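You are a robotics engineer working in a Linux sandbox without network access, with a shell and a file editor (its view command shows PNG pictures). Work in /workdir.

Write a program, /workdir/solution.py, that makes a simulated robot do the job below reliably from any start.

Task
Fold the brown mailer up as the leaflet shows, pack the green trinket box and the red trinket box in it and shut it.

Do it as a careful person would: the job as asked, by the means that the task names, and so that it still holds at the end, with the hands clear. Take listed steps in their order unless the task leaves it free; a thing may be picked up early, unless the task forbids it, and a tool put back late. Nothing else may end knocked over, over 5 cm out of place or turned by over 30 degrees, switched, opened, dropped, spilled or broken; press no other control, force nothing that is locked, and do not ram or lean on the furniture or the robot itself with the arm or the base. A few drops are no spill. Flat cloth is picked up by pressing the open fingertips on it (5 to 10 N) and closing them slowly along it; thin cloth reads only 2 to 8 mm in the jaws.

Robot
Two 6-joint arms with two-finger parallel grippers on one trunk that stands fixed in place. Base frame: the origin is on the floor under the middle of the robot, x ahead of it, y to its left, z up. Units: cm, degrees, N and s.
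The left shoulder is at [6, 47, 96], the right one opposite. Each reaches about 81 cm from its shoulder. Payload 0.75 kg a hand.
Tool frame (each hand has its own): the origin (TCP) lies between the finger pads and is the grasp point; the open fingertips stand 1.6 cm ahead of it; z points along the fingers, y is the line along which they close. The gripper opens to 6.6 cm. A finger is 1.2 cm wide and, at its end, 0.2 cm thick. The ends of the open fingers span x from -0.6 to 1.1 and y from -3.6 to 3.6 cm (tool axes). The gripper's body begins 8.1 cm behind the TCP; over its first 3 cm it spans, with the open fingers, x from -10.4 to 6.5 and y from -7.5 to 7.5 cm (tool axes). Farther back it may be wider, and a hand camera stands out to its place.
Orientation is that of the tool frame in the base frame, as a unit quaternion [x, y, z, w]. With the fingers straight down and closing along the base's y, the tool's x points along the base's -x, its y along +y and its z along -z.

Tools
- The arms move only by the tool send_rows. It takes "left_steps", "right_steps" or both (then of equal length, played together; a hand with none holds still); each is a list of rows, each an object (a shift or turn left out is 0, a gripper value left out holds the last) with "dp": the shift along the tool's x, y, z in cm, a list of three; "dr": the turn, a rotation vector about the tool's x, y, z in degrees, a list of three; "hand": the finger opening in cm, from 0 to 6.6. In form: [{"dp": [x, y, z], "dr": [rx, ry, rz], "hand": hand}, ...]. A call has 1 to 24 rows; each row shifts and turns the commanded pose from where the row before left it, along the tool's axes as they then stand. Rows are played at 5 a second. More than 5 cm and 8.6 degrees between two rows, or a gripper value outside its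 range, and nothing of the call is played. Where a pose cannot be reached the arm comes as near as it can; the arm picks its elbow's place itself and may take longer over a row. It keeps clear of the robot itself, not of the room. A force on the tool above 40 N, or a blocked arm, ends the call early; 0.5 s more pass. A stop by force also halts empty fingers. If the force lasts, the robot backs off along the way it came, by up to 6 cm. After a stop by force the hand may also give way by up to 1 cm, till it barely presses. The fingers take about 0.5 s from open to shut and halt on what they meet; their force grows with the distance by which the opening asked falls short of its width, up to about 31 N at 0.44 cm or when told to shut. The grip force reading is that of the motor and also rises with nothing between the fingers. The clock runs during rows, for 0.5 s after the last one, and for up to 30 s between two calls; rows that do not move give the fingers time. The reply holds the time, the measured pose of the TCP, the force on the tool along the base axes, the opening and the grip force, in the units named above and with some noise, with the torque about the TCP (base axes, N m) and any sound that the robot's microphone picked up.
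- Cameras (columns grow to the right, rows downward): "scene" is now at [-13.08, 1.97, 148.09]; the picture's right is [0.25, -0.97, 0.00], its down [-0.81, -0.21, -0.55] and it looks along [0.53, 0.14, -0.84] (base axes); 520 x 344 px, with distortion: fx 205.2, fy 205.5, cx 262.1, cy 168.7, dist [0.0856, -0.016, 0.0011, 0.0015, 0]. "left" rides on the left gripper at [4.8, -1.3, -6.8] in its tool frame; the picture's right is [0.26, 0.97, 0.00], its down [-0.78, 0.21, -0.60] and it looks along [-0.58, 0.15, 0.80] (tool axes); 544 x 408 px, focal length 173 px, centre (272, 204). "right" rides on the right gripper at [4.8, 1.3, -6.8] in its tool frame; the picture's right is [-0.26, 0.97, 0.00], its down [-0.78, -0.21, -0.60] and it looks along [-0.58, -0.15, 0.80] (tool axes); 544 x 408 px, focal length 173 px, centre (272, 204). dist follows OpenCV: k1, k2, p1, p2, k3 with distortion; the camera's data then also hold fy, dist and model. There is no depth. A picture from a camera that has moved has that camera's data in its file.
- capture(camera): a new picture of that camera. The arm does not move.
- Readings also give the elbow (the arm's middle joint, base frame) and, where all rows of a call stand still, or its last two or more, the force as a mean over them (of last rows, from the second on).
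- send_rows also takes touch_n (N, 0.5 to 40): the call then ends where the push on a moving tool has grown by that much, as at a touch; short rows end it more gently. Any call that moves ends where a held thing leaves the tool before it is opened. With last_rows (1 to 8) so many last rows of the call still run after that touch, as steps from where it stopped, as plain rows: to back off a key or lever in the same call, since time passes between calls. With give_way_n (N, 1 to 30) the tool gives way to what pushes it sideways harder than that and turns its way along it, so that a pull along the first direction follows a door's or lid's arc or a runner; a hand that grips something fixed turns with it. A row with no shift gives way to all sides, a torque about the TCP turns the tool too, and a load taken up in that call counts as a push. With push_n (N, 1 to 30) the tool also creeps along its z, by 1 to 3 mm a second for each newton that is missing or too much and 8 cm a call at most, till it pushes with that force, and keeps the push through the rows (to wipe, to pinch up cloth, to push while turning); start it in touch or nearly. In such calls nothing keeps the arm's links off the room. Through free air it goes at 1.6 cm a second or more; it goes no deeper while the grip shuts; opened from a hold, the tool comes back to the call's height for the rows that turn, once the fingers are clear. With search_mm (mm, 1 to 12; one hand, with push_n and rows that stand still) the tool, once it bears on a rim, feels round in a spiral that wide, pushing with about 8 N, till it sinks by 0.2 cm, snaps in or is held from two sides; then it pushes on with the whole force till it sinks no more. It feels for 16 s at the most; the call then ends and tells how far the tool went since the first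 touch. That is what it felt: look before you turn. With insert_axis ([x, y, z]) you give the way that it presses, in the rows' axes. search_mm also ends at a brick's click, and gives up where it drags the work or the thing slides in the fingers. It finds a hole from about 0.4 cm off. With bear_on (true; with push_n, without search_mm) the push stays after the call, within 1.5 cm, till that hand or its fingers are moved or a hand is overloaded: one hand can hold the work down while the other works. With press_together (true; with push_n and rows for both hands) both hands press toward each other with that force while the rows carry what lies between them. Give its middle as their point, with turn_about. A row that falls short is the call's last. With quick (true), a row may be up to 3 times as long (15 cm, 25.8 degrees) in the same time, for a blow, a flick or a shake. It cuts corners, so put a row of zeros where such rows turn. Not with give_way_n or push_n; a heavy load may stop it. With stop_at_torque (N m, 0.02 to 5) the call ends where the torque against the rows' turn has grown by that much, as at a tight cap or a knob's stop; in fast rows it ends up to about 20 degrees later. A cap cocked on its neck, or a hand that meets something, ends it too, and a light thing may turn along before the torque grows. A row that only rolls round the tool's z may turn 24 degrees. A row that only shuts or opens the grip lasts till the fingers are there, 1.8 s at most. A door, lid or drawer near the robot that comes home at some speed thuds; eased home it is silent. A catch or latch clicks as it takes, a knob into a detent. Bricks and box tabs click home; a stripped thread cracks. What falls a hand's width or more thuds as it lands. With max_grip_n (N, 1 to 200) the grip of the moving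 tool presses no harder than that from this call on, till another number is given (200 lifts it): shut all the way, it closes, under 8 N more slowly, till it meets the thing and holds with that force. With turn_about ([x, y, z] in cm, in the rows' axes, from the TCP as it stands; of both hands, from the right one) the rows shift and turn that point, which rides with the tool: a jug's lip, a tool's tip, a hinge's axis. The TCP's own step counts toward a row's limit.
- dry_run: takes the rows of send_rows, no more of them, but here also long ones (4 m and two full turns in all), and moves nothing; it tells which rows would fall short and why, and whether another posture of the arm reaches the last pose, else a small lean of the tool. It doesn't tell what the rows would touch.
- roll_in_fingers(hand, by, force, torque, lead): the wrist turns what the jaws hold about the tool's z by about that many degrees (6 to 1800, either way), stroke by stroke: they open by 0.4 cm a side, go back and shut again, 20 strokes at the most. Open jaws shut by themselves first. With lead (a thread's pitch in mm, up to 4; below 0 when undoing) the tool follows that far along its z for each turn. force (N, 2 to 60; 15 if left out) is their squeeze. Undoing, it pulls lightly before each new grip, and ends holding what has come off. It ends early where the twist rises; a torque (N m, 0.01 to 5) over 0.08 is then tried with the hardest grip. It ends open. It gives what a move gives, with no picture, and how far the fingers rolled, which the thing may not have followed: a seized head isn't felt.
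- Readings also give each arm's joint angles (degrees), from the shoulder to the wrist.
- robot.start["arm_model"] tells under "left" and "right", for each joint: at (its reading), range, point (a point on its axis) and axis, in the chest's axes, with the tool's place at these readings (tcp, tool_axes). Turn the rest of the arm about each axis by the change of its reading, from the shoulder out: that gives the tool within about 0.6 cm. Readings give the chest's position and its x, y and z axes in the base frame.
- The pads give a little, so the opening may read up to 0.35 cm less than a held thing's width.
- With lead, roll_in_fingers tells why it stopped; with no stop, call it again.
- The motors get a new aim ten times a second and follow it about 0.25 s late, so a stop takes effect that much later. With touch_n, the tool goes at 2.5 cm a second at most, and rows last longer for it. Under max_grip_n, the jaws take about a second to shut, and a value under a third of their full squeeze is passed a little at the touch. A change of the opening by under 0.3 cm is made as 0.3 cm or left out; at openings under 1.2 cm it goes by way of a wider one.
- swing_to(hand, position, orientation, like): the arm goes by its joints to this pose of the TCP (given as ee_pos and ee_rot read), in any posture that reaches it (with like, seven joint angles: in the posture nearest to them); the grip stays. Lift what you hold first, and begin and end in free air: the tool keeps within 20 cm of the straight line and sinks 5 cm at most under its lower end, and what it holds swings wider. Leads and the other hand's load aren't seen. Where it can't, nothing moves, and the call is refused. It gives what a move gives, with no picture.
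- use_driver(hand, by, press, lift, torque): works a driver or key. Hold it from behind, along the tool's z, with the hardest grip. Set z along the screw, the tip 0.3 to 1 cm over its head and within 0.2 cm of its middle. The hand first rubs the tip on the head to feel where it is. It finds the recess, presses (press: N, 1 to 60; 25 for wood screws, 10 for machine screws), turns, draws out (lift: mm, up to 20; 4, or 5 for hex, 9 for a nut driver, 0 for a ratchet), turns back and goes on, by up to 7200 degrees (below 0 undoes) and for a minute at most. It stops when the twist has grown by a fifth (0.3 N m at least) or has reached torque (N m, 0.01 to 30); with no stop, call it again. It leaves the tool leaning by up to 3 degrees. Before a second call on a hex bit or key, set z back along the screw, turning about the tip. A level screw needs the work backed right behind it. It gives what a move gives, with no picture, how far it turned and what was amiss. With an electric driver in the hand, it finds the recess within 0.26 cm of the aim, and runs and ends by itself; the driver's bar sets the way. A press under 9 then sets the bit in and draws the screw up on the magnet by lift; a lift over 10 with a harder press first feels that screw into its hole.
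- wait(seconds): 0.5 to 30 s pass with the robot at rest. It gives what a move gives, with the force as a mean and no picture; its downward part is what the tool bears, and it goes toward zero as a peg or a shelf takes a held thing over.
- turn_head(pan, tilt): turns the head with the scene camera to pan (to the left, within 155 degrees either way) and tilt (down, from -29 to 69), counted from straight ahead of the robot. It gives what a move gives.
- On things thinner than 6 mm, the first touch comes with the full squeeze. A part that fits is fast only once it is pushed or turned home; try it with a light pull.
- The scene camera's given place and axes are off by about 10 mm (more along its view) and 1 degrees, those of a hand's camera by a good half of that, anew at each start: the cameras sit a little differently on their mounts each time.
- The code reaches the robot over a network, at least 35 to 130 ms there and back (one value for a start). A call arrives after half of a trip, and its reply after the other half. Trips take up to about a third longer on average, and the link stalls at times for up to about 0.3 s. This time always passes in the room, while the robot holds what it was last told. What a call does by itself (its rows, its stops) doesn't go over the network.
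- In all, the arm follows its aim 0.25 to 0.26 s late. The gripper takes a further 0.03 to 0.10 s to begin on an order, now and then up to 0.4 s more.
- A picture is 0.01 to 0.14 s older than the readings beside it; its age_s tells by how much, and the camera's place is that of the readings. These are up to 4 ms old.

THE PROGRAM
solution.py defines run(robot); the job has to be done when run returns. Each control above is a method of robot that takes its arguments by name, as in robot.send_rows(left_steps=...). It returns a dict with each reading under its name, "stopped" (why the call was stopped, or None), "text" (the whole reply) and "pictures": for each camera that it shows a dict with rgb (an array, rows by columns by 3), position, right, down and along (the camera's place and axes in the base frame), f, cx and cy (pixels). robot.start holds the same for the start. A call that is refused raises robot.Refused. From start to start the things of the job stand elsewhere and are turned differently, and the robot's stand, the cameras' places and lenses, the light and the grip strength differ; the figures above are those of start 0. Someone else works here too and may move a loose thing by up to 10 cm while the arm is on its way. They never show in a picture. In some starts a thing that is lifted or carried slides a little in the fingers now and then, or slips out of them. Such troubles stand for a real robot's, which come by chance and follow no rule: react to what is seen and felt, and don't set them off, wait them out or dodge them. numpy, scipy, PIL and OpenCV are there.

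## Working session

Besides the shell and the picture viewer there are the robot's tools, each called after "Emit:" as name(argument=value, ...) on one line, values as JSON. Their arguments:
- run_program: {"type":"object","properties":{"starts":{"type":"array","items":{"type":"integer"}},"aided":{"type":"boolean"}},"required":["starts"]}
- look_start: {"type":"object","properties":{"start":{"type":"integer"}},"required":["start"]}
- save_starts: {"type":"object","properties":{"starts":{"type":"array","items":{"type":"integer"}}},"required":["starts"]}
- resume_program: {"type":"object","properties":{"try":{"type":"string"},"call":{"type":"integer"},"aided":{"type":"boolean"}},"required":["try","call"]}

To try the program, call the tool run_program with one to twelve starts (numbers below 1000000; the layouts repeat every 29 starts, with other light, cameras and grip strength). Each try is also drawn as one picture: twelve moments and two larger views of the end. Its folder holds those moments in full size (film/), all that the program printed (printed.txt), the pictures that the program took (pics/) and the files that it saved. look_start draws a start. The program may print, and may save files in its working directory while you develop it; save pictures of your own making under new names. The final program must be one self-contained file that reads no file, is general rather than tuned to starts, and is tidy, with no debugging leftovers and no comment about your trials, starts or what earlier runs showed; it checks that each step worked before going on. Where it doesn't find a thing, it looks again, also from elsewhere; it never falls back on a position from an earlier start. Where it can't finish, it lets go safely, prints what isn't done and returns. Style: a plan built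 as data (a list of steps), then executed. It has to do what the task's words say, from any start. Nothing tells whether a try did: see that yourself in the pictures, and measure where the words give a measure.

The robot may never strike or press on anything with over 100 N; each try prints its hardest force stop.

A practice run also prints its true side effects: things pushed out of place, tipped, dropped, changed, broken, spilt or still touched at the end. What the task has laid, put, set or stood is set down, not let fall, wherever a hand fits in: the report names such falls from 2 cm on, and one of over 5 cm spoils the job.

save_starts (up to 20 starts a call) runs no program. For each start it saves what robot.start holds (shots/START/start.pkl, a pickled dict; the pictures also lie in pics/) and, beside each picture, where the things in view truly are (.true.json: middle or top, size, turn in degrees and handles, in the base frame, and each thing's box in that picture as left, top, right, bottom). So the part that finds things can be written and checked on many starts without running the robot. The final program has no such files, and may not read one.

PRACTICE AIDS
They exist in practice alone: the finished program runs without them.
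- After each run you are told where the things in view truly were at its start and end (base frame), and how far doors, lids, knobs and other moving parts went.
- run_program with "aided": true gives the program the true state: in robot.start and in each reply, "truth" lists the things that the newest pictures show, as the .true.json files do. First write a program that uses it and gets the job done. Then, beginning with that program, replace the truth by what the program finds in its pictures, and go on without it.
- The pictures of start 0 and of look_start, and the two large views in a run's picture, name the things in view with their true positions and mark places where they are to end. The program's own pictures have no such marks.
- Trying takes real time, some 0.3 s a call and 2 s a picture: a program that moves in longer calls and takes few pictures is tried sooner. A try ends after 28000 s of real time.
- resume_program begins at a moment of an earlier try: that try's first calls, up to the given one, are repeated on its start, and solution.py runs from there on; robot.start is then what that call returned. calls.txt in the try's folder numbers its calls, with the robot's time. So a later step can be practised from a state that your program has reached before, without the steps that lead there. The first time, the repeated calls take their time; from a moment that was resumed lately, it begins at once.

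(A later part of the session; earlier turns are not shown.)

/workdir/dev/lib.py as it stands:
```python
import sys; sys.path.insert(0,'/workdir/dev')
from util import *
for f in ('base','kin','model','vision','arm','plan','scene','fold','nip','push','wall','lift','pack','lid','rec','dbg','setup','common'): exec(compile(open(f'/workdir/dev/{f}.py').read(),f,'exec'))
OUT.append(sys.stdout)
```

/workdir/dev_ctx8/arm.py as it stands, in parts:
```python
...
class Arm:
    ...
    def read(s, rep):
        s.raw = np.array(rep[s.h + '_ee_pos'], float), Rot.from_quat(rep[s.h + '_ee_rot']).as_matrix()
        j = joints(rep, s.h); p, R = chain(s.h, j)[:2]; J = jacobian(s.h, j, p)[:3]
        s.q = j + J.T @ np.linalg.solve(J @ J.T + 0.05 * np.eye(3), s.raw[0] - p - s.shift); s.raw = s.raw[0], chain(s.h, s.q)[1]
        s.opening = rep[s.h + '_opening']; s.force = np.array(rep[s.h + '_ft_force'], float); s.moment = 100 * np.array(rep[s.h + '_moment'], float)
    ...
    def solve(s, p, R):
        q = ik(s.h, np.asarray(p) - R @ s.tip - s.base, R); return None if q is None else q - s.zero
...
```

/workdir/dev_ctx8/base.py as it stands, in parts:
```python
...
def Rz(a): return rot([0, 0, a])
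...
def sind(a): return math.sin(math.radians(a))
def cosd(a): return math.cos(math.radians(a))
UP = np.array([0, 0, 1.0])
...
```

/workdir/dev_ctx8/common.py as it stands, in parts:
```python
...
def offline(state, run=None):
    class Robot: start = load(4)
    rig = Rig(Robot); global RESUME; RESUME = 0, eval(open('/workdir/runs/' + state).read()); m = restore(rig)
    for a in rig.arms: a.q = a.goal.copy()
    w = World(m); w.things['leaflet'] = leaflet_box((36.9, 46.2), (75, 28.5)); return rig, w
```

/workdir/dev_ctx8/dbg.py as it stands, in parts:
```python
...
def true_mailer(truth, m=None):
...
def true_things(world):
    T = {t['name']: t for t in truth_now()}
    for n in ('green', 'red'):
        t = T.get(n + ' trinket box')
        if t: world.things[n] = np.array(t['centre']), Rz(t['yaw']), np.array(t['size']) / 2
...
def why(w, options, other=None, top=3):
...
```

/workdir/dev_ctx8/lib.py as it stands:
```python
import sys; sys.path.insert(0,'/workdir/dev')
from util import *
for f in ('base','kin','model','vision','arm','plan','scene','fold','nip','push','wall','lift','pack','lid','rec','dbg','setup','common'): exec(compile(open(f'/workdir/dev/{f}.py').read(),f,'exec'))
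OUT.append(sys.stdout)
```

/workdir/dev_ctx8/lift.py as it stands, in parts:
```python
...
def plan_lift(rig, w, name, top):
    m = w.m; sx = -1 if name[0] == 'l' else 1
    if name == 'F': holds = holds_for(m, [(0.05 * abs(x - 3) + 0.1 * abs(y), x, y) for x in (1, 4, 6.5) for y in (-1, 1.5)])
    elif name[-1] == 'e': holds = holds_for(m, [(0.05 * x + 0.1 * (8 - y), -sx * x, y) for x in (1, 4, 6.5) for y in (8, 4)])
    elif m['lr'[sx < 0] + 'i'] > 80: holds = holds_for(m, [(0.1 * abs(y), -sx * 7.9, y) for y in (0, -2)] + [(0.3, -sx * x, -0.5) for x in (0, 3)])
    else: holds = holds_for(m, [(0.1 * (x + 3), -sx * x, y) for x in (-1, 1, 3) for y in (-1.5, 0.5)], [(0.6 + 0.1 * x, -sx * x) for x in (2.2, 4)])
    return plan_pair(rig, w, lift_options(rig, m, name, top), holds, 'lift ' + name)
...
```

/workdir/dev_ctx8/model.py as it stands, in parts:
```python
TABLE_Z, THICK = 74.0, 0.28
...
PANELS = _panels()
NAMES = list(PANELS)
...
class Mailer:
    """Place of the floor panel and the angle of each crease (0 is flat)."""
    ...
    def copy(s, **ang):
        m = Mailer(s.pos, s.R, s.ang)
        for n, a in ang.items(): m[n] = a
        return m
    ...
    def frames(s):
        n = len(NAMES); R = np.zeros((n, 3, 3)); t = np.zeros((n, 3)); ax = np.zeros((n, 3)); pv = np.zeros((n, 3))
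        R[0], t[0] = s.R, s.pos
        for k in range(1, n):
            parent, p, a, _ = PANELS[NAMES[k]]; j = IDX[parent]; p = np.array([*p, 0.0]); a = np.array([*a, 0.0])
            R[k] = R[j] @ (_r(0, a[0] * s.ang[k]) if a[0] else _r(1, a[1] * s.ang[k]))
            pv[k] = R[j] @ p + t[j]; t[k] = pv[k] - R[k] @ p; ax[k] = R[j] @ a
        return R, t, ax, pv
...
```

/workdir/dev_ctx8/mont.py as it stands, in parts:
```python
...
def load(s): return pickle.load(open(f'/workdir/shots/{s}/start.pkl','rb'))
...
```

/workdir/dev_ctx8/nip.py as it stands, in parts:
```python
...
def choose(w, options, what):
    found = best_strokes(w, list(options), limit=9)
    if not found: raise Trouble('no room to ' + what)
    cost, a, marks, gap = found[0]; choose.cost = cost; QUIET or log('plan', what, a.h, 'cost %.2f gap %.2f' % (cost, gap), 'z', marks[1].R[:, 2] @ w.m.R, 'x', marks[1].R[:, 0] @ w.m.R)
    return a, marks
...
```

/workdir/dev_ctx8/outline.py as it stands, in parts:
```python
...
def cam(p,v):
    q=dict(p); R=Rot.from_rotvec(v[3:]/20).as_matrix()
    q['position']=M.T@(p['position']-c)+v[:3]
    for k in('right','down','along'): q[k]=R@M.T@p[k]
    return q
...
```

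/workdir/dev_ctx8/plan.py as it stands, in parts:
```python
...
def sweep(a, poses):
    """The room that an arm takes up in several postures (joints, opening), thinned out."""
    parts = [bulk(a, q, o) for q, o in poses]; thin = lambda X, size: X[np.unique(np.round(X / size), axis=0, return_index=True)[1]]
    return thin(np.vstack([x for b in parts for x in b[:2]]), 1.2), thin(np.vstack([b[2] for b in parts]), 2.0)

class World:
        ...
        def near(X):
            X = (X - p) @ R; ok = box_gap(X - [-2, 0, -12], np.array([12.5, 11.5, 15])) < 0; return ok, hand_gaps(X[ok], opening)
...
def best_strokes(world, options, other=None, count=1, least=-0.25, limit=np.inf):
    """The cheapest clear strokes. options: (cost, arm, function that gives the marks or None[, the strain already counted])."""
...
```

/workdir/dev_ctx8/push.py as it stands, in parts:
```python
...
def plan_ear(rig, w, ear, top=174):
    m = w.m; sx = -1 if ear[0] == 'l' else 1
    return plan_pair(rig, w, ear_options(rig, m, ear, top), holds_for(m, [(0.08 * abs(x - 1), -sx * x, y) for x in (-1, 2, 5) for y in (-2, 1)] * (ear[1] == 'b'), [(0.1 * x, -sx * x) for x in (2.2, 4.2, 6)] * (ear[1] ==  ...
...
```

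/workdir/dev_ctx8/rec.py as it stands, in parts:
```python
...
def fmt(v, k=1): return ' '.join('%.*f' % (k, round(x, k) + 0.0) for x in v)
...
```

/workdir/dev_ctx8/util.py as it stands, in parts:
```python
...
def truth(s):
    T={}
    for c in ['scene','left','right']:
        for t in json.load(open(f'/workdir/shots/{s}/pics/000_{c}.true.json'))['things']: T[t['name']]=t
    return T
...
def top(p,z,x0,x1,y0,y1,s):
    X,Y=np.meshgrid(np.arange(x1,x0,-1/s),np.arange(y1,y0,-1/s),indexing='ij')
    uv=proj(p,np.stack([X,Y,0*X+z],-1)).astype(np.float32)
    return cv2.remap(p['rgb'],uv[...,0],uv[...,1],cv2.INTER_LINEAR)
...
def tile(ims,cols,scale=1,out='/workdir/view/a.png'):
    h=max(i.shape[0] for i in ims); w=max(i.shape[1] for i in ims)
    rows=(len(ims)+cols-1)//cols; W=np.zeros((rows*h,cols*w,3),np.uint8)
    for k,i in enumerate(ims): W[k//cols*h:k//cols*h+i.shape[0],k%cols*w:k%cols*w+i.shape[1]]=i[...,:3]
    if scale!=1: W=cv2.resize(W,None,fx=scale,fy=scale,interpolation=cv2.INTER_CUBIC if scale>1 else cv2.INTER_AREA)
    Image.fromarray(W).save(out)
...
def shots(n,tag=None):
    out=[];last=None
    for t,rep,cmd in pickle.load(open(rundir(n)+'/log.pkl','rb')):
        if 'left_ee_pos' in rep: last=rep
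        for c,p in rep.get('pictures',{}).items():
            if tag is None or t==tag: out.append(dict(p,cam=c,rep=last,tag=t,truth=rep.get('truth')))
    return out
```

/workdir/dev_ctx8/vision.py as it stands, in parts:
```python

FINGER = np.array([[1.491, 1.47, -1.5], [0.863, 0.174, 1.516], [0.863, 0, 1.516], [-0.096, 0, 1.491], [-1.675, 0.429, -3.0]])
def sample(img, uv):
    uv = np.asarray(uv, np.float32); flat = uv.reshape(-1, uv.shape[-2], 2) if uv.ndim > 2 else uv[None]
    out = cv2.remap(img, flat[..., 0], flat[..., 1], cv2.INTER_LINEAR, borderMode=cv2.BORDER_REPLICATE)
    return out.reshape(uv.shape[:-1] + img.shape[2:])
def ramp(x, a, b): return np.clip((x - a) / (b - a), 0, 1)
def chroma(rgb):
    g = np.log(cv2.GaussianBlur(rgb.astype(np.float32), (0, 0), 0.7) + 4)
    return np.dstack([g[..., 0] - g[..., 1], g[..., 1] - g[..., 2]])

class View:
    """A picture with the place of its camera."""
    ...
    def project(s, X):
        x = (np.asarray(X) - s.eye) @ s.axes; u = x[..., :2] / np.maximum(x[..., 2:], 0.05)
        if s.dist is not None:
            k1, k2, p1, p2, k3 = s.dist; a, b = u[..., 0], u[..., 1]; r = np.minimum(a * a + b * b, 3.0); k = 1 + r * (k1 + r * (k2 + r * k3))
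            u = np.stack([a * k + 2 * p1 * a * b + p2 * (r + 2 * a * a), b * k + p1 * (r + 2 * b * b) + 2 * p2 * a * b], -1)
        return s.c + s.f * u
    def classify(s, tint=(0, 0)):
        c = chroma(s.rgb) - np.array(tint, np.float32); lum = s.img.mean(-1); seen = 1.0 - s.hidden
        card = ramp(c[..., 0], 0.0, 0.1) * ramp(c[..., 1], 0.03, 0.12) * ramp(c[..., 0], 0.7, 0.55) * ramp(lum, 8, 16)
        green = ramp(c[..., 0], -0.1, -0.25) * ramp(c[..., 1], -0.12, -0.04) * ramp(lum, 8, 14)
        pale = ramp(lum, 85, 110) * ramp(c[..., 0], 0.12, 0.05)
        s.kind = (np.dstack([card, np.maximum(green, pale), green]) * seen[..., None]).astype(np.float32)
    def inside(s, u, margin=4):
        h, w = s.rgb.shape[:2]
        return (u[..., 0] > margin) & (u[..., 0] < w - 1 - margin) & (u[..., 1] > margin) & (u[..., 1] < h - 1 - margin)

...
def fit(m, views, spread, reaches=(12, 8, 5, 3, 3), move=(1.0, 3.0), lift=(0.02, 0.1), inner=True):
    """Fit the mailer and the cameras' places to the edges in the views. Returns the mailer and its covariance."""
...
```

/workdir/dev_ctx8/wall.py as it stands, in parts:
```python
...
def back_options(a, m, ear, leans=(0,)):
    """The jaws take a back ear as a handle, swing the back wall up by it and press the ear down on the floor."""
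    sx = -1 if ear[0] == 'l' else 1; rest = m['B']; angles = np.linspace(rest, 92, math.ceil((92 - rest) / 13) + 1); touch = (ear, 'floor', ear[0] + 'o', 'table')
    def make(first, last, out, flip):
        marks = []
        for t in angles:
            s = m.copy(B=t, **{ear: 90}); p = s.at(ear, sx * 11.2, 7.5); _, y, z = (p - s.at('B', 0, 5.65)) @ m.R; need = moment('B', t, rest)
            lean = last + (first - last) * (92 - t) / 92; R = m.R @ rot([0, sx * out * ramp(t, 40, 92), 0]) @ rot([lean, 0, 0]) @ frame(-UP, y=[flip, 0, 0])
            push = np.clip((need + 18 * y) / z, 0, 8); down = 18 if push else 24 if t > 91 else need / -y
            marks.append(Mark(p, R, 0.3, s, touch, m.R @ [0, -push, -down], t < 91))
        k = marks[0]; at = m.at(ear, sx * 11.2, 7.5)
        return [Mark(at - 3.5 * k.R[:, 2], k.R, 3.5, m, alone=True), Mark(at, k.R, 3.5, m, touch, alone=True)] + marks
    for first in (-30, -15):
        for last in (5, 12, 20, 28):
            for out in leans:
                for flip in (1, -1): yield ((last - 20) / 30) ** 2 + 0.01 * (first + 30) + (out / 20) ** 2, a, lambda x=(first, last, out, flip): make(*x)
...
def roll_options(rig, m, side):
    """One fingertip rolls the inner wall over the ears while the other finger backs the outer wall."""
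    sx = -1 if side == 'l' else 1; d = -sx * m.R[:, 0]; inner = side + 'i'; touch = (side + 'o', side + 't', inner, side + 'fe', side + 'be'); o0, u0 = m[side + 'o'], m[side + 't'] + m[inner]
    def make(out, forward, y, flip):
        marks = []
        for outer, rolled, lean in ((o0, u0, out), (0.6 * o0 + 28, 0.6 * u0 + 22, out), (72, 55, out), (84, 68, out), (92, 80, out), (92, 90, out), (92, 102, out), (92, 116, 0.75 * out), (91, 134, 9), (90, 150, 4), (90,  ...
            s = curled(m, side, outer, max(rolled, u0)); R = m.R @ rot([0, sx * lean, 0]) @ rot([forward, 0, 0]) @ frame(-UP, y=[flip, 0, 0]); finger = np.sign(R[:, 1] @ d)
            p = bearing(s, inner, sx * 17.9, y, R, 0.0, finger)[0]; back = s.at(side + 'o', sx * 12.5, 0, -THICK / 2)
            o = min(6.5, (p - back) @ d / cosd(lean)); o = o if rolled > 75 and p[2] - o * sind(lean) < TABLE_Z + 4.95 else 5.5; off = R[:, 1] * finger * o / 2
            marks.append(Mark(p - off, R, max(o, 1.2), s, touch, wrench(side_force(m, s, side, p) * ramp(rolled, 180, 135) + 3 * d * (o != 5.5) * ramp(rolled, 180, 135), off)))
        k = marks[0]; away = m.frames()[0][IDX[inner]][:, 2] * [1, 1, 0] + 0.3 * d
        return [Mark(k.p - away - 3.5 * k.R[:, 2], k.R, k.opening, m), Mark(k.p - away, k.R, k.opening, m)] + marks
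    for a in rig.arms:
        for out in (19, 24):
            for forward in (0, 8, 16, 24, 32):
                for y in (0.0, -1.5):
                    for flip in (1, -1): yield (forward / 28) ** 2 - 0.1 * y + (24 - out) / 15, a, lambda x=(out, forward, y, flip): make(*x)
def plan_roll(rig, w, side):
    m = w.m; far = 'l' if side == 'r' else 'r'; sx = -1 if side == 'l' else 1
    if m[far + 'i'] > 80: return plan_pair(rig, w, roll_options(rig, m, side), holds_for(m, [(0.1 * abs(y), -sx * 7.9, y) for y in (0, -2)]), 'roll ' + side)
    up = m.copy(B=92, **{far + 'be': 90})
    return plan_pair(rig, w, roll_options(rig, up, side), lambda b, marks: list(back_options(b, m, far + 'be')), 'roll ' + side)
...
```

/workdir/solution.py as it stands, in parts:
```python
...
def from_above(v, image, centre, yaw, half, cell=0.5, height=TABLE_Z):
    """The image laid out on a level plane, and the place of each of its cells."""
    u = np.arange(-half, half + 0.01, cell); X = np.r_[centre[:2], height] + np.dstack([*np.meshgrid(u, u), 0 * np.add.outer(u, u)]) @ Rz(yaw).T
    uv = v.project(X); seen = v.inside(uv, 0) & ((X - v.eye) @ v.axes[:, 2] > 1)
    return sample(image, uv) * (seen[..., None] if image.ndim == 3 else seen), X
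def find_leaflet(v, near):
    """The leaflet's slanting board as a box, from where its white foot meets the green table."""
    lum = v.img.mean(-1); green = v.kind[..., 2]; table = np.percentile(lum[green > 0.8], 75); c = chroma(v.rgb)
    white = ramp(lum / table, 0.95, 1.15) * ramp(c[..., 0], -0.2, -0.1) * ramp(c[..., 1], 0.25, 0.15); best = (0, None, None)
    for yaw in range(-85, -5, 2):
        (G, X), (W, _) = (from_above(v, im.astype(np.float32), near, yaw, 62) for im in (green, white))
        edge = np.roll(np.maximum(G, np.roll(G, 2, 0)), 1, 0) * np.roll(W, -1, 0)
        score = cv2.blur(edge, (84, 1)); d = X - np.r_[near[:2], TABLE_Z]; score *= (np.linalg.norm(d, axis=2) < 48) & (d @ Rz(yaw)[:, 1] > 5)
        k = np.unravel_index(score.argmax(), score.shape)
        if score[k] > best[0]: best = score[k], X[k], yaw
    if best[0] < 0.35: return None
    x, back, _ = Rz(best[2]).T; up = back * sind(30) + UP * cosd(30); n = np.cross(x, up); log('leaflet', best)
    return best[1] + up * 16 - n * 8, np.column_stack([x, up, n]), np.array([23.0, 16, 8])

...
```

View /workdir/view/a.png

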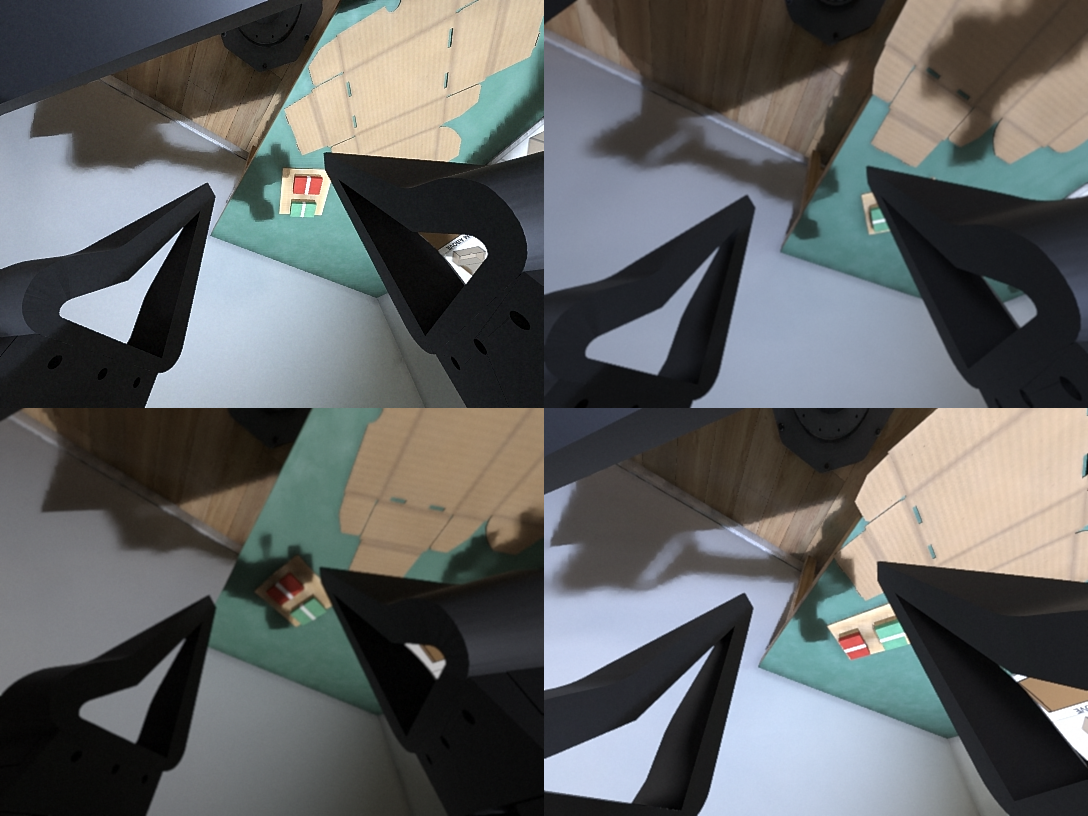

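```bash
cd /workdir; cat > /tmp/t.py <<'EOF'
exec(open('/workdir/dev/lib.py').read())
ims=[p['rgb'] for p in shots(45) if p['cam']!='scene']; print(len(ims))
S=[p for p in shots(45) if p['cam']=='scene']
ims=ims[:5]+[cv2.resize(S[0]['rgb'][80:216,200:381],(544,408),interpolation=cv2.INTER_CUBIC)]
tile(ims,3,0.9)
EOF
python3 /tmp/t.py
```

```text
6
```

View /workdir/view/a.png

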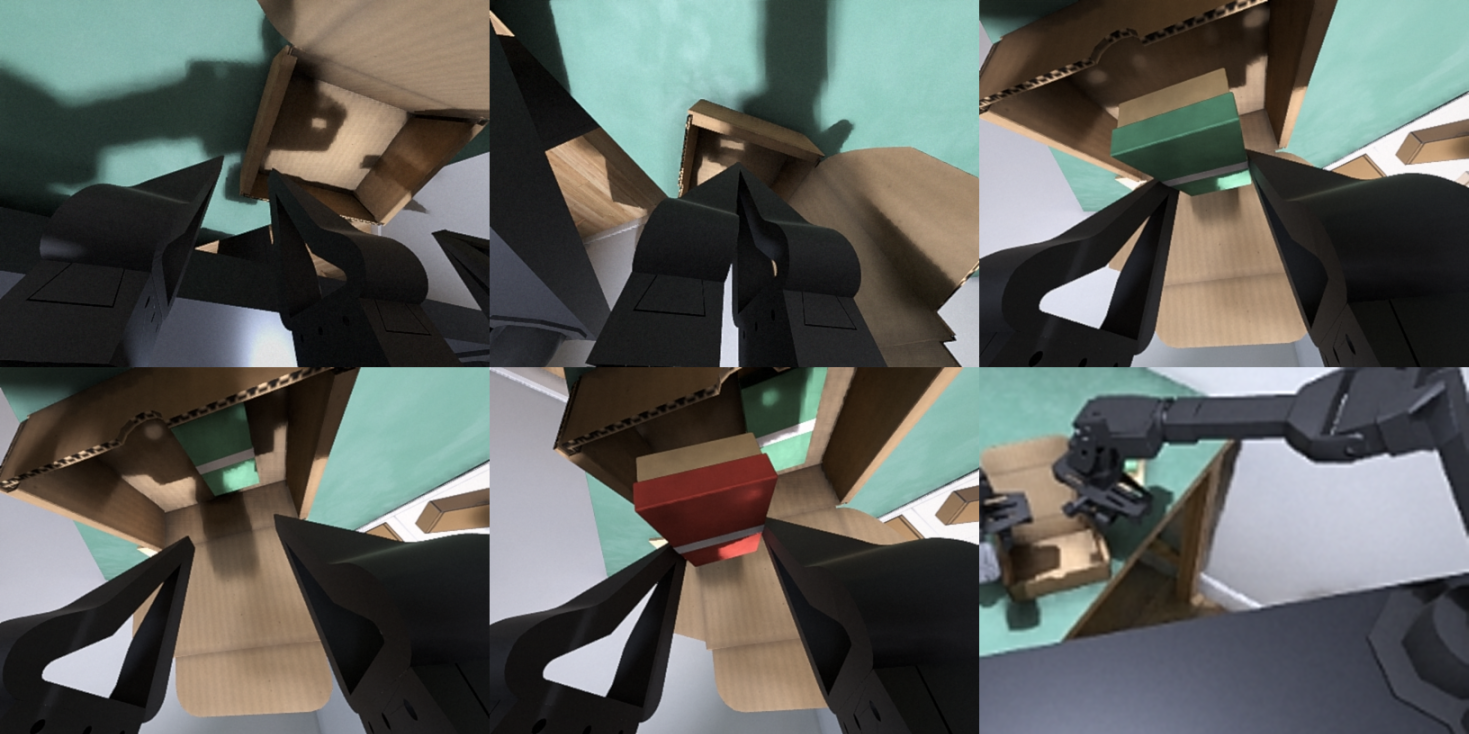

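```bash
cd /workdir; python3 - <<'EOF'
s = open('dev/vision.py').read()
a = s.index('    def classify'); b = s.index('    def inside')
s = s[:a] + '''    def classify(s):
        """How much each pixel looks like card, like something behind it, like the green table; the table gives the white balance."""
        c = chroma(s.rgb); s.lum = lum = s.img.mean(-1); seen = 1.0 - s.hidden; table = (c[..., 0] < -0.18) & (lum > 30) & (s.hidden == 0)
        s.hue = c = c - (np.median(c[table], 0) - TABLE_HUE if table.sum() > 500 else 0); s.bright = np.percentile(lum[table], 80) if table.sum() > 500 else 120.0
        card = ramp(c[..., 0], 0.0, 0.1) * ramp(c[..., 1], 0.05, 0.14) * ramp(c[..., 0], 0.7, 0.55) * ramp(lum, 8, 16)
        green = ramp(c[..., 0], -0.1, -0.22) * ramp(c[..., 1], -0.12, -0.04) * ramp(lum, 8, 14)
        pale = ramp(lum / s.bright, 0.55, 0.75) * ramp(c[..., 0], 0.1, 0.04)
        s.kind = (np.dstack([card, np.maximum(green, pale), green]) * seen[..., None]).astype(np.float32)
''' + s[b:]
s = s.replace("FINGER = np.array", "TABLE_HUE = np.array([-0.33, 0.08], np.float32)\nFINGER = np.array", 1)
open('dev/vision.py', 'w').write(s)
EOF
cat > dev/scene.py <<'EOF'

def head_view(pic):
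    """A picture of the scene camera, placed as the robot gives it."""
    v = View(pic, pic['position'], np.column_stack([pic['right'], pic['down'], pic['along']])); v.classify()
    v.info = np.diag(1 / np.repeat([1.2, 1.2], 3) ** 2)
    return v
def from_above(v, image, centre, yaw, half, cell=0.5, height=TABLE_Z):
    """The image laid out on a level plane, and the place of each of its cells."""
    u = np.arange(-half, half + 0.01, cell); X = np.r_[centre[:2], height] + np.dstack([*np.meshgrid(u, u), 0 * np.add.outer(u, u)]) @ Rz(yaw).T
    uv = v.project(X); seen = v.inside(uv, 0) & ((X - v.eye) @ v.axes[:, 2] > 1)
    return sample(image.astype(np.float32), uv) * (seen[..., None] if image.ndim == 3 else seen), X
def draw(polygons, shape):
    mask = np.zeros(shape, np.uint8)
    for P in polygons: cv2.fillPoly(mask, [np.round(np.clip(P, -4000, 4000) * 8).astype(np.int32)], 1, shift=3)
    return mask
def corners(m):
    """The outline of each panel."""
    R, t = m.frames()[:2]; return [np.c_[PANELS[n][3], np.zeros(len(PANELS[n][3]))] @ R[k].T + t[k] for k, n in enumerate(NAMES)]
def find_mailer(v, m, reach, turns):
    """Slide and turn the mailer's shadow, as the camera casts it on the table, till it covers the card. Gives the score too."""
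    evidence, X = from_above(v, v.kind[..., 0] - v.kind[..., 1], m.pos, 0, reach + 36); best = -np.inf, m
    for turn in turns:
        s = Mailer(m.pos, Rz(turn) @ m.R, m.ang); shadows = [v.eye + (P - v.eye) * (TABLE_Z - v.eye[2]) / (P[:, 2:] - v.eye[2]) for P in corners(s)]
        inside = draw([(P - m.pos)[:, :2] * 2 + 72 for P in shadows], (145, 145)); rim = cv2.dilate(inside, np.ones((7, 7), np.uint8)) - inside
        score = cv2.matchTemplate(evidence, (inside / inside.sum() - rim / rim.sum()).astype(np.float32), cv2.TM_CCORR); i, j = np.unravel_index(score.argmax(), score.shape)
        if score[i, j] > best[0]: best = score[i, j], Mailer(np.r_[X[i + 72, j + 72, :2], m.pos[2]], s.R, m.ang)
    return best
def find_table(v, near):
    """The corners of the table top, as far as it shows."""
    green, X = from_above(v, v.kind[..., 2] * ramp(v.lum, 20, 30), near, 0, 62); solid = cv2.morphologyEx((green > 0.5).astype(np.uint8), cv2.MORPH_OPEN, np.ones((3, 3), np.uint8))
    _, part, stats, _ = cv2.connectedComponentsWithStats(solid)
    return cv2.convexHull(X[(stats[part, cv2.CC_STAT_AREA] > 40) & (solid > 0)][:, :2].astype(np.float32))
def find_leaflet(v, near):
    """The leaflet's slanting board as a box, from where its white foot meets the green table."""
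    white = ramp(v.lum / v.bright, 0.85, 1.1) * ramp(v.hue[..., 0], -0.2, -0.1) * ramp(v.hue[..., 1], 0.2, 0.12); best = (0, None, None)
    for yaw in range(-85, -5, 2):
        (G, X), (W, _) = (from_above(v, im, near, yaw, 62) for im in (v.kind[..., 2], white))
        edge = np.roll(np.maximum(G, np.roll(G, 2, 0)), 1, 0) * np.roll(W, -1, 0)
        score = cv2.blur(edge, (84, 1)); d = X - np.r_[near[:2], TABLE_Z]; score *= (np.linalg.norm(d, axis=2) < 48) & (d @ Rz(yaw)[:, 1] > 5)
        k = np.unravel_index(score.argmax(), score.shape)
        if score[k] > best[0]: best = score[k], X[k], yaw
    if best[0] < 0.25: return None
    x, back, _ = Rz(best[2]).T; up = back * sind(30) + UP * cosd(30); n = np.cross(x, up); log('leaflet', best)
    return best[1] + up * 16 - n * 8, np.column_stack([x, up, n]), np.array([23.0, 16, 8])
EOF
cat > /tmp/t.py <<'EOF'
exec(open('/workdir/dev/lib.py').read())
import time
log=lambda *a: None
ims=[]; LAY={}
for s in range(29):
    S=load(s); T=truth(s); t=true_mailer(list(T.values())); v=head_view(S['pictures']['scene']); t0=time.time()
    sc,m=find_mailer(v, Mailer([40,10,74.14],np.eye(3)), 30, range(0,360,4)); t1=time.time()
    m2,_=fit(m,[v],{},(5,3,3),(2,4),inner=False)
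    tab=find_table(v,m.pos); lf=find_leaflet(v,m.pos)
    foot=None if lf is None else lf[0]-16*lf[1][:,1]+8*lf[1][:,2]
    print(s,'%.2f'%sc,fmt((m.pos-t.pos)[:2]),'%.0f'%(m.yaw-t.yaw),'|',fmt((m2.pos-t.pos)[:2]),'%.1f'%(m2.yaw-t.yaw),int(v.support), None if lf is None else (fmt(foot[:2],0),round(math.degrees(math.atan2(lf[1][1,0],lf[1][0,0])))))
    v=head_view(S['pictures']['scene'])
    im=top(S['pictures']['scene'],74,10,90,-40,60,2.6).copy(); px=lambda P: np.round(np.c_[60-P[:,1],90-P[:,0]]*2.6).astype(np.int32)
    cv2.polylines(im,[px(tab[:,0])],True,(255,255,0),1)
    if lf is not None: cv2.polylines(im,[px(np.array([foot-21*lf[1][:,0],foot+21*lf[1][:,0]]))],False,(255,0,0),1)
    cv2.putText(im,str(s),(3,15),0,0.5,(255,0,0),2); ims.append(im)
    LAY[s]=dict(m=(t.pos,t.R),table=tab,leaflet=lf,T={n:T[n+' trinket box'] for n in ('green','red')})
pickle.dump(LAY,open('/workdir/dev/lay.pkl','wb'))
tile(ims,6)
EOF
python3 /tmp/t.py
```

```text
0 1.60 1.0 0.1 -1 | 1.0 0.0 0.2 130 ('60 32', -39)
1 1.49 1.1 2.1 -2 | -0.1 1.3 -0.4 145 ('56 40', -35)
2 1.45 0.9 1.6 2 | 0.1 0.8 1.0 160 ('52 36', -51)
3 1.59 -1.3 -1.1 1 | -0.8 -0.7 0.1 197 ('61 23', -49)
4 1.73 1.7 -0.1 0 | 1.3 -0.4 -0.1 122 ('56 37', -25)
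5 1.75 -0.3 -0.9 2 | -0.5 -0.9 0.5 89 ('66 26', -59)
6 1.49 -0.3 -1.2 2 | 0.2 -0.5 0.7 199 ('54 37', -35)
7 1.36 -1.1 0.4 2 | -0.3 0.5 1.3 170 ('64 25', -27)
8 1.52 -2.2 1.1 -3 | 0.3 1.4 -1.6 102 ('62 32', -53)
9 1.32 2.3 1.0 -1 | 2.0 -0.1 -1.0 171 ('58 36', -41)
10 1.27 -1.1 -0.5 1 | -0.3 -0.6 0.2 195 ('60 34', -61)
11 1.66 1.5 -0.6 2 | 1.2 -0.4 0.0 230 ('67 31', -53)
12 1.59 -0.1 2.0 2 | -0.4 1.0 0.5 194 ('58 38', -61)
13 1.53 0.6 -1.2 -2 | 0.9 -1.5 -0.7 103 ('62 34', -61)
14 1.77 0.2 1.0 -2 | 0.2 0.6 -0.3 213 ('63 37', -61)
15 1.40 2.5 0.1 -0 | 1.9 -0.1 -0.1 176 ('51 37', -31)
16 1.45 1.9 2.1 1 | 1.0 1.6 0.9 178 ('52 40', -37)
17 1.28 1.3 0.5 1 | 1.1 0.1 0.3 153 ('59 32', -55)
18 1.60 -0.5 0.4 -1 | 0.0 0.0 0.1 234 ('45 45', -39)
19 1.50 -1.2 -1.2 -1 | -0.7 -1.4 -0.6 205 ('56 34', -55)
20 1.32 3.1 1.2 1 | 2.0 0.6 0.9 203 ('50 37', -39)
21 1.50 -1.0 -1.0 -1 | 1.9 -1.3 -0.8 170 ('58 34', -55)
22 1.39 -1.4 -1.6 -2 | 0.2 -1.4 -0.8 149 ('55 41', -49)
23 1.45 -0.1 -0.3 -1 | 0.5 -0.6 0.3 233 ('57 38', -55)
24 1.44 -0.6 1.8 -0 | 0.0 1.2 -0.2 209 ('56 29', -47)
25 1.39 -1.7 -1.1 -1 | 0.5 -1.1 0.4 217 ('56 36', -63)
26 1.40 -2.3 -1.9 2 | -0.9 -0.5 -0.3 219 ('51 41', -55)
27 1.28 -0.4 0.0 2 | 0.0 0.0 0.9 152 ('57 41', -35)
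28 1.44 0.2 -0.4 -1 | 0.5 -0.5 -0.3 218 ('46 39', -43)
```

View /workdir/view/a.png

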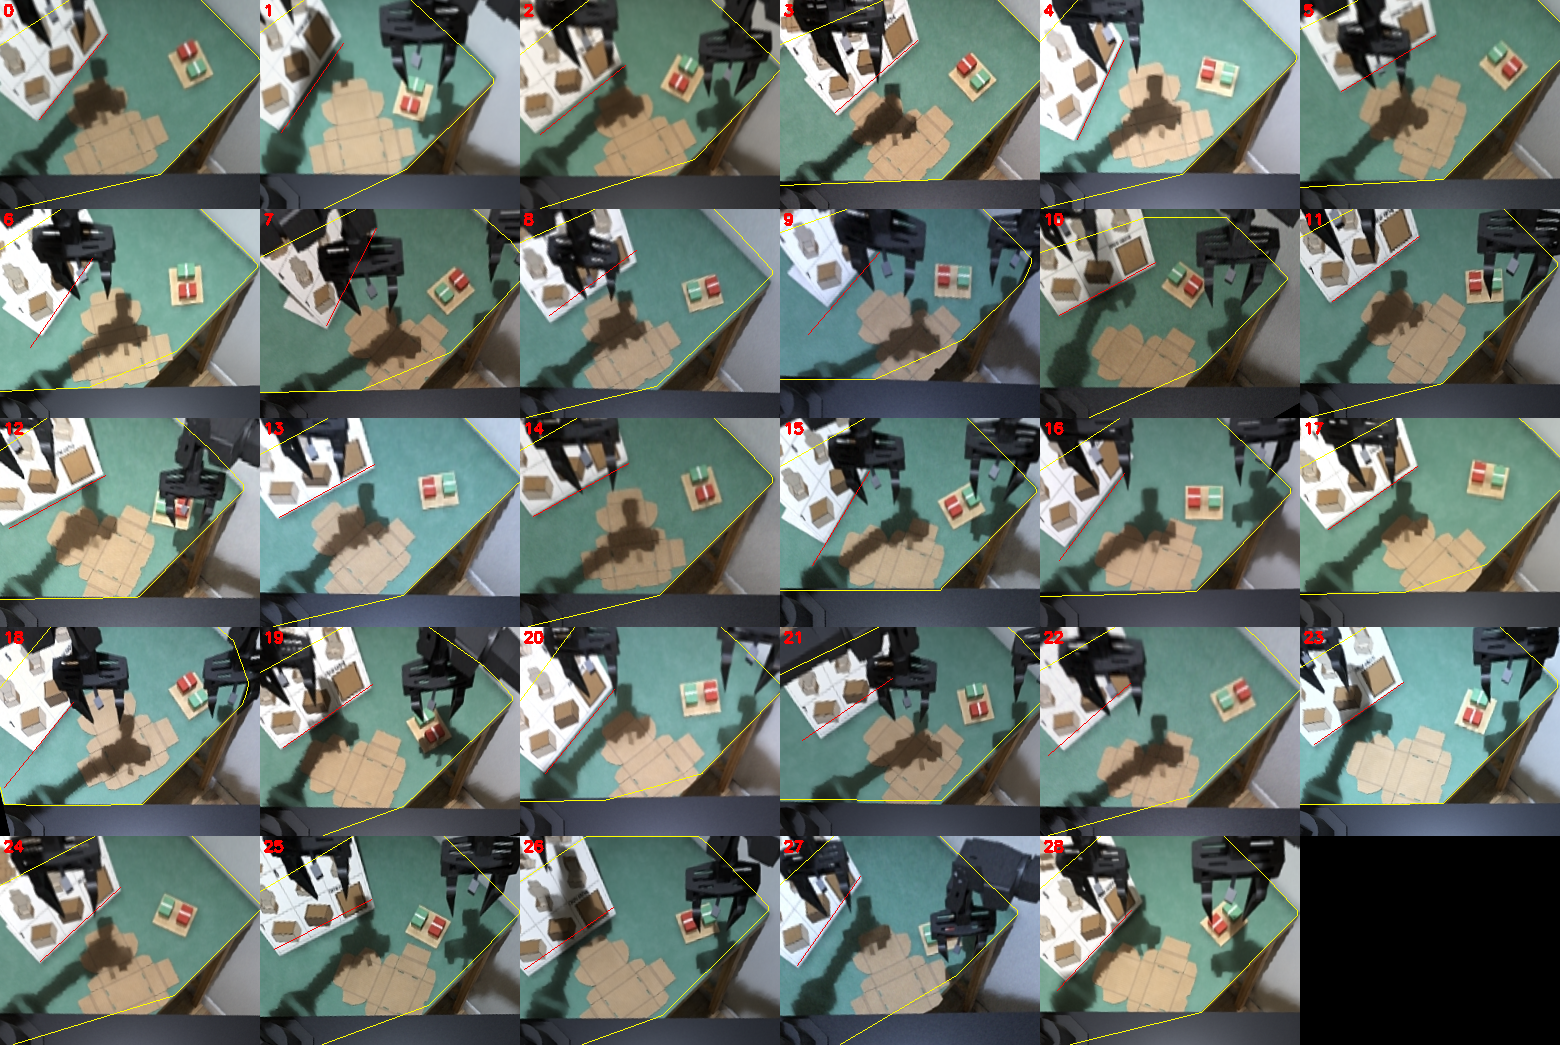

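```bash
cd /workdir; cat > /tmp/feas.py <<'EOF'
exec(open('/workdir/dev/lib.py').read())
import time
rig, w = offline('046_start4/state_rw_919.txt'); w.things.pop('leaflet'); QUIET.append(1)
for a in rig.arms: a.zero = np.zeros(6); a.base = np.zeros(3)
def M(x, y, yaw, **k): return Mailer([x, y, 74.14], Rz(yaw)).copy(**k)
E = dict(F=80, B=42, lbe=88, rbe=90, lfe=90, rfe=90); RW = dict(ro=90, rt=90, ri=90); LW = dict(lo=90, lt=90, li=90); BOX = dict(E, F=90, B=90, **RW, **LW)
def ch(o): choose(w, o, ''); return choose.cost
ST = {'Fpry': ({}, lambda: plan_lift(rig, w, 'F', 160)[3]), 'Fsw': (dict(F=12), lambda: plan_lift(rig, w, 'F', 160)[3]),
      'lbepry': (dict(F=80), lambda: plan_lift(rig, w, 'lbe', 172)[3]), 'lbesw': (dict(F=80, lbe=12), lambda: plan_lift(rig, w, 'lbe', 172)[3]),
      'B': (dict(F=80, lbe=88), lambda: ch([o for a in rig.arms for o in back_options(a, w.m, 'lbe')])),
      'rbe': (dict(F=80, lbe=88, B=45), lambda: plan_ear(rig, w, 'rbe')[3]), 'rfe': (dict(F=80, lbe=88, B=42, rbe=90, rfe=-25, lfe=-25), lambda: plan_ear(rig, w, 'rfe')[3]),
      'lfe': (dict(E, lfe=-25), lambda: plan_ear(rig, w, 'lfe')[3]),
      'ripry': (E, lambda: plan_lift(rig, w, 'ri', 82)[3]), 'risw': (dict(E, ro=10, rt=12, ri=5), lambda: plan_lift(rig, w, 'ri', 82)[3]),
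      'rroll': (dict(E, ro=36, rt=22, ri=5), lambda: plan_roll(rig, w, 'r')[3]),
      'lipry': (dict(E, F=88, B=87, **RW), lambda: plan_lift(rig, w, 'li', 82)[3]), 'lisw': (dict(E, F=88, B=87, **RW, lo=10, lt=12, li=5), lambda: plan_lift(rig, w, 'li', 82)[3]),
      'lroll': (dict(E, F=88, B=87, **RW, lo=36, lt=22, li=5), lambda: plan_roll(rig, w, 'l')[3])}
def cost(name, x, y, yaw):
    w.m = M(x, y, yaw, **ST[name][0])
    try: return ST[name][1]()
    except Trouble: return np.inf
if __name__ == '__main__':
    for n in ST:
        t = time.time(); p = (37, 13, -76) if n in list(ST)[:5] else (37, 3.5, -86); print(n, '%.1f' % cost(n, *p), '%.1fs' % (time.time() - t))
EOF
python3 /tmp/feas.py
```

```text
Fpry 3.7 1.2s
Fsw 5.9 2.4s
lbepry 3.5 0.1s
lbesw 2.8 0.5s
B 0.9 0.1s
rbe 3.9 0.3s
rfe 4.1 2.5s
lfe 3.7 1.9s
ripry 0.3 0.3s
risw 1.5 1.2s
rroll inf 1.0s
lipry 0.4 0.3s
lisw 1.5 0.2s
lroll 2.2 1.0s
```

```bash
cd /workdir; cat > /tmp/t.py <<'EOF'
exec(open('/tmp/feas.py').read().split("if __name__")[0])
for f in glob.glob('/workdir/runs/033_start4/state_ri*')+glob.glob('/workdir/runs/043_start4/state_*'):
    _,pos,R,ang=eval(open(f).read()); print(f[-22:],Mailer(pos,R,ang))
w.m = m = M(37,3.5,-86, **dict(E, ro=36, rt=22, ri=5)); up=m.copy(B=92,lbe=90)
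why(w, roll_options(rig, up, 'r'), top=5)
why(w, back_options(rig.left, m, 'lbe'), top=3)
EOF
python3 /tmp/t.py; grep -h "=>" runs/03[1-3]_start4/out.txt runs/043_start4/out.txt | tail -22
```

```text
tart4/state_ri_476.txt F=88 B=27 lfe=92 lbe=88 rfe=93 rbe=92 ro=5 rt=22 ri=4 | [36.31  3.67 74.14] -85.2
tart4/state_ri_515.txt F=88 B=27 lfe=92 lbe=88 rfe=93 rbe=92 ro=32 rt=32 ri=5 | [36.31  3.67 74.14] -85.2
tart4/state_li_665.txt F=88 B=87 lfe=90 lbe=88 lt=20 li=5 rfe=90 rbe=90 ro=90 rt=83 ri=96 | [36.01  4.07 74.14] -84.2
rt4/state_held_718.txt F=88 B=87 lfe=90 lbe=88 lo=36 lt=28 li=6 rfe=90 rbe=90 ro=89 rt=85 ri=94 | [36.01  3.87 74.14] -84.2
art4/state_box_767.txt F=89 B=87 lfe=92 lbe=88 lo=15 lt=43 li=5 rfe=90 rbe=90 ro=90 rt=85 ri=94 | [38.21 -0.23 74.14] -72.2
tart4/state_li_707.txt F=88 B=87 lfe=90 lbe=88 lo=36 lt=28 li=6 rfe=90 rbe=90 ro=90 rt=85 ri=94 | [36.01  3.87 74.14] -84.2
4/state_rolled_751.txt F=88 B=87 lfe=90 lbe=88 lo=51 lt=49 li=6 rfe=90 rbe=90 ro=90 rt=85 ri=94 | [38.71 -0.13 74.14] -73.2
   18 reachable; {'l0far': 40, 'r0q4': 14, 'r0q5': 6, 'r0q4,q5': 2}
    right c0.6 s0.5 gap 0.88 mark 1 finger-ri z[-0.3 0.1 -0.9] x[0.0 1.0 0.1]
    right c0.7 s1.2 gap 0.78 mark 1 finger-ri z[-0.3 0.3 -0.9] x[0.1 1.0 0.3]
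    right c0.8 s1.4 gap 0.84 mark 12 finger-floor z[-0.3 0.3 -0.9] x[0.1 1.0 0.3]
    right c0.5 s0.5 gap -0.12 mark 7 body-L z[-0.3 0.0 -0.9] x[0.0 1.0 0.0]
    right c0.4 s0.5 gap -0.32 mark 6 body-rw z[-0.3 0.1 -0.9] x[0.0 1.0 0.1]
   16 reachable; {}
    left c0.1 s0.0 gap 0.02 mark 6 finger-lfe z[0.0 -0.1 -1.0] x[0.0 1.0 -0.1]
    left c0.2 s0.0 gap 0.02 mark 6 finger-lfe z[0.0 0.1 -1.0] x[0.0 1.0 0.1]
    left c0.0 s0.0 gap -0.47 mark 6 body-lw z[0.0 -0.1 -1.0] x[0.0 1.0 -0.1]
  => B=35 F=73 lbe=88 lfe=79 rbe=64 rfe=72 ro=10 rt=26 |37.7 3.5 -88
  => B=31 F=73 lbe=88 lfe=79 rbe=64 rfe=72 ro=34 rt=30 |37.8 3.5 -88
  => B=33 F=87 lbe=88 lfe=79 rbe=64 rfe=77 ro=25 rt=30 |37.5 3.5 -88
  => B=46 F=70 lbe=81 lfe=71 rbe=64 rfe=72 ro=13 rt=29 |38.9 3.9 -76
  => B=25 F=86 lbe=88 lfe=-34 rbe=92 rfe=-34 |37.6 3.6 -87
  => B=26 F=88 lbe=88 lfe=-34 rbe=92 rfe=93 |37.3 3.6 -86
  => B=27 F=88 lbe=88 lfe=92 rbe=92 rfe=93 |37.1 3.6 -86
  => B=27 F=88 lbe=88 lfe=92 rbe=92 rfe=93 ri=4 ro=5 rt=22 |37.1 3.7 -86
  => B=27 F=88 lbe=88 lfe=92 rbe=92 rfe=93 ri=5 ro=32 rt=32 |37.1 3.7 -86
  => B=34 F=88 lbe=88 lfe=92 rbe=87 ri=62 ro=50 rt=39 |36.8 3.5 -83 t13
  => F=88 lbe=88 lfe=90 li=5 lt=20 rbe=90 rfe=90 ri=96 ro=90 rt=83 |37.3 4.4 -85
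  => F=88 lfe=90 li=6 lo=36 lt=28 rbe=90 rfe=90 ri=94 ro=90 rt=85 |37.3 4.2 -85
  => F=88 li=6 lo=51 lt=49 rbe=90 rfe=90 ri=94 ro=90 rt=85 |40.0 0.2 -74
  => B=87 F=89 lbe=88 lfe=92 li=5 lw=-2 lo=15 lt=43 rfe=90 ri=94 rt=85 |39.5 0.1 -73
```

```bash
cd /workdir; cat > /tmp/t.py <<'EOF'
exec(open('/tmp/feas.py').read().split("if __name__")[0])
for pose in ((37,3.5,-86),(36.3,3.7,-85)):
  w.m = m = M(*pose, **dict(E, F=88, B=30, ro=32, rt=32, ri=5)); up=m.copy(B=92,lbe=90)
  for c,a,marks,g in best_strokes(w, list(roll_options(rig, up, 'r')), count=3):
    print(c, marks[1].R[:,2]@m.R, marks[1].R[:,0]@m.R)
    why(w, back_options(rig.left, m, 'lbe'), sweep(a, [(a.solve(k.p, k.R), k.opening) for k in marks]), top=3)
EOF
python3 /tmp/t.py; grep -h "plan roll" runs/03[3-9]_start4/out.txt runs/04*_start4/out.txt
```

```text
1.066342263962652 [-0.32  0.14 -0.94] [0.05 0.99 0.13]
   16 reachable; {}
    left c0.0 s0.0 gap -0.97 mark 7 hand z[0.0 -0.2 -1.0] x[0.0 1.0 -0.2]
    left c0.1 s0.0 gap -0.97 mark 7 hand z[0.0 -0.1 -1.0] x[0.0 1.0 -0.1]
    left c0.1 s0.0 gap -0.99 mark 7 hand z[0.0 -0.2 -1.0] x[0.0 1.0 -0.2]
1.9289548764761169 [-0.31  0.28 -0.91] [0.09 0.96 0.26]
   16 reachable; {}
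    left c0.0 s0.0 gap -1.00 mark 7 hand z[0.0 -0.2 -1.0] x[0.0 1.0 -0.2]
    left c0.1 s0.0 gap -1.00 mark 7 hand z[0.0 -0.1 -1.0] x[0.0 1.0 -0.1]
    left c0.1 s0.0 gap -1.04 mark 7 hand z[0.0 -0.2 -1.0] x[0.0 1.0 -0.2]
3.2567474017244766 [-0.31  0.28 -0.91] [0.09 0.96 0.26]
   16 reachable; {}
    left c0.0 s0.0 gap -0.97 mark 7 hand z[0.0 -0.2 -1.0] x[0.0 1.0 -0.2]
    left c0.1 s0.0 gap -0.97 mark 6 hand z[0.0 -0.1 -1.0] x[0.0 1.0 -0.1]
    left c0.1 s0.0 gap -1.00 mark 7 hand z[0.0 -0.2 -1.0] x[0.0 1.0 -0.2]
4.123375058087004 [-0.33  0.   -0.95] [-0.  1.  0.]
   16 reachable; {}
    left c0.0 s0.0 gap -0.95 mark 6 hand z[0.0 -0.2 -1.0] x[0.0 1.0 -0.2]
    left c0.1 s0.0 gap -0.95 mark 5 hand z[0.0 -0.2 -1.0] x[0.0 1.0 -0.2]
    left c0.1 s0.0 gap -0.95 mark 5 hand z[0.0 -0.1 -1.0] x[0.0 1.0 -0.1]
1.0862853744260474 [-0.32  0.14 -0.94] [0.05 0.99 0.13]
   16 reachable; {}
    left c0.0 s0.0 gap -0.97 mark 7 hand z[0.0 -0.2 -1.0] x[0.0 1.0 -0.2]
    left c0.1 s0.0 gap -0.97 mark 7 hand z[0.0 -0.1 -1.0] x[0.0 1.0 -0.1]
    left c0.1 s0.0 gap -0.99 mark 7 hand z[0.0 -0.2 -1.0] x[0.0 1.0 -0.2]
1.9538155516794218 [-0.31  0.28 -0.91] [0.09 0.96 0.26]
   16 reachable; {}
    left c0.0 s0.0 gap -1.00 mark 7 hand z[0.0 -0.2 -1.0] x[0.0 1.0 -0.2]
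    left c0.1 s0.0 gap -1.00 mark 7 hand z[0.0 -0.1 -1.0] x[0.0 1.0 -0.1]
    left c0.1 s0.0 gap -1.04 mark 7 hand z[0.0 -0.2 -1.0] x[0.0 1.0 -0.2]
3.283557648470575 [-0.31  0.28 -0.91] [0.09 0.96 0.26]
   16 reachable; {}
    left c0.0 s0.0 gap -0.97 mark 7 hand z[0.0 -0.2 -1.0] x[0.0 1.0 -0.2]
    left c0.1 s0.0 gap -0.97 mark 7 hand z[0.0 -0.1 -1.0] x[0.0 1.0 -0.1]
    left c0.1 s0.0 gap -1.00 mark 7 hand z[0.0 -0.2 -1.0] x[0.0 1.0 -0.2]
4.141560871985547 [-0.33 -0.   -0.95] [-0.  1.  0.]
   16 reachable; {}
    left c0.0 s0.0 gap -0.95 mark 7 hand z[0.0 -0.2 -1.0] x[0.0 1.0 -0.2]
    left c0.1 s0.0 gap -0.95 mark 6 hand z[0.0 -0.2 -1.0] x[0.0 1.0 -0.2]
    left c0.1 s0.0 gap -0.95 mark 7 hand z[0.0 -0.1 -1.0] x[0.0 1.0 -0.1]
plan roll r right cost 2.37 gaps 0.87 0.24 z [-0.34  0.14 -0.93] x [0.05 0.99 0.13] hold [-8.   1.3  1.5] [ 0.    0.34 -0.94]
plan roll r right cost 4.20 gaps 0.89 -0.16 z [-0.21  0.14 -0.97] x [0.03 0.99 0.14] hold [-8.    2.39  1.74] [ 0.    0.47 -0.88]
plan roll r right cost 4.20 gaps 0.89 -0.16 z [-0.21  0.14 -0.97] x [0.03 0.99 0.14] hold [-8.    2.39  1.74] [ 0.    0.47 -0.88]
plan roll r right cost 4.38 gaps 0.87 -0.16 z [-0.34  0.14 -0.93] x [0.05 0.99 0.13] hold [-8.    2.39  1.74] [ 0.    0.47 -0.88]
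replan roll cost 2.08 gap 0.30 z [-0.34  0.14 -0.93]
plan roll r right cost 4.38 gaps 0.87 -0.16 z [-0.34  0.14 -0.93] x [0.05 0.99 0.13] hold [-8.    2.39  1.74] [ 0.    0.47 -0.88]
replan roll cost 2.03 gap 0.32 z [-0.34  0.14 -0.93]
plan roll r right cost 4.38 gaps 0.87 -0.16 z [-0.34  0.14 -0.93] x [0.05 0.99 0.13] hold [-8.    2.39  1.74] [ 0.    0.47 -0.88]
replan roll cost 2.08 gap 0.30 z [-0.34  0.14 -0.93]
plan roll l left cost 1.60 gaps 0.91 0.94 z [ 0.21  0.   -0.98] x [0. 1. 0.] hold [7.9  0.   5.69] [-0.24  0.02 -0.97]
replan roll cost 1.37 gap 0.91 z [ 0.21  0.   -0.98]
plan roll l left cost 0.39 gaps 0.80 0.94 z [ 0.41  0.   -0.91] x [-0. -1.  0.] hold [ 7.9  -2.    5.65] [ 0.  0. -1.]
replan roll cost 2.57 gap 0.42 z [ 0.32  0.14 -0.94]
```

```bash
cd /workdir; sed -i 's/for last in (5, 12, 20, 28):/for last in (5, 12, 20, 28, 35, 41):/' dev/wall.py; sed -i 's/for forward in (0, 8, 16, 24, 32):/for forward in (0, 7, 12, 18, 24, 32):/; s/for y in (0.0, -1.5):/for y in (0.0, 0.8, -1.5):/; s/- 0.1 \* y + (24/+ 0.1 * abs(y) + (24/' dev/wall.py; sed -i 's/top=3)/top=2)/' /tmp/t.py; python3 /tmp/t.py | head -12
```

```text
1.0418802495932789 [-0.32  0.12 -0.94] [0.04 0.99 0.12]
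   24 reachable; {}
    left c0.0 s0.0 gap -0.97 mark 7 hand z[0.0 -0.2 -1.0] x[0.0 1.0 -0.2]
    left c0.1 s0.0 gap -0.97 mark 7 hand z[0.0 -0.1 -1.0] x[0.0 1.0 -0.1]
1.6379069548556802 [-0.32  0.21 -0.92] [0.07 0.98 0.2 ]
   24 reachable; {}
    left c0.0 s0.0 gap -0.99 mark 7 hand z[0.0 -0.2 -1.0] x[0.0 1.0 -0.2]
    left c0.1 s0.0 gap -0.99 mark 7 hand z[0.0 -0.1 -1.0] x[0.0 1.0 -0.1]
2.371871110044878 [-0.31  0.31 -0.9 ] [0.1  0.95 0.29]
   24 reachable; {}
    left c0.0 s0.0 gap -1.01 mark 7 hand z[0.0 -0.2 -1.0] x[0.0 1.0 -0.2]
    left c0.1 s0.0 gap -1.01 mark 7 hand z[0.0 -0.1 -1.0] x[0.0 1.0 -0.1]
```

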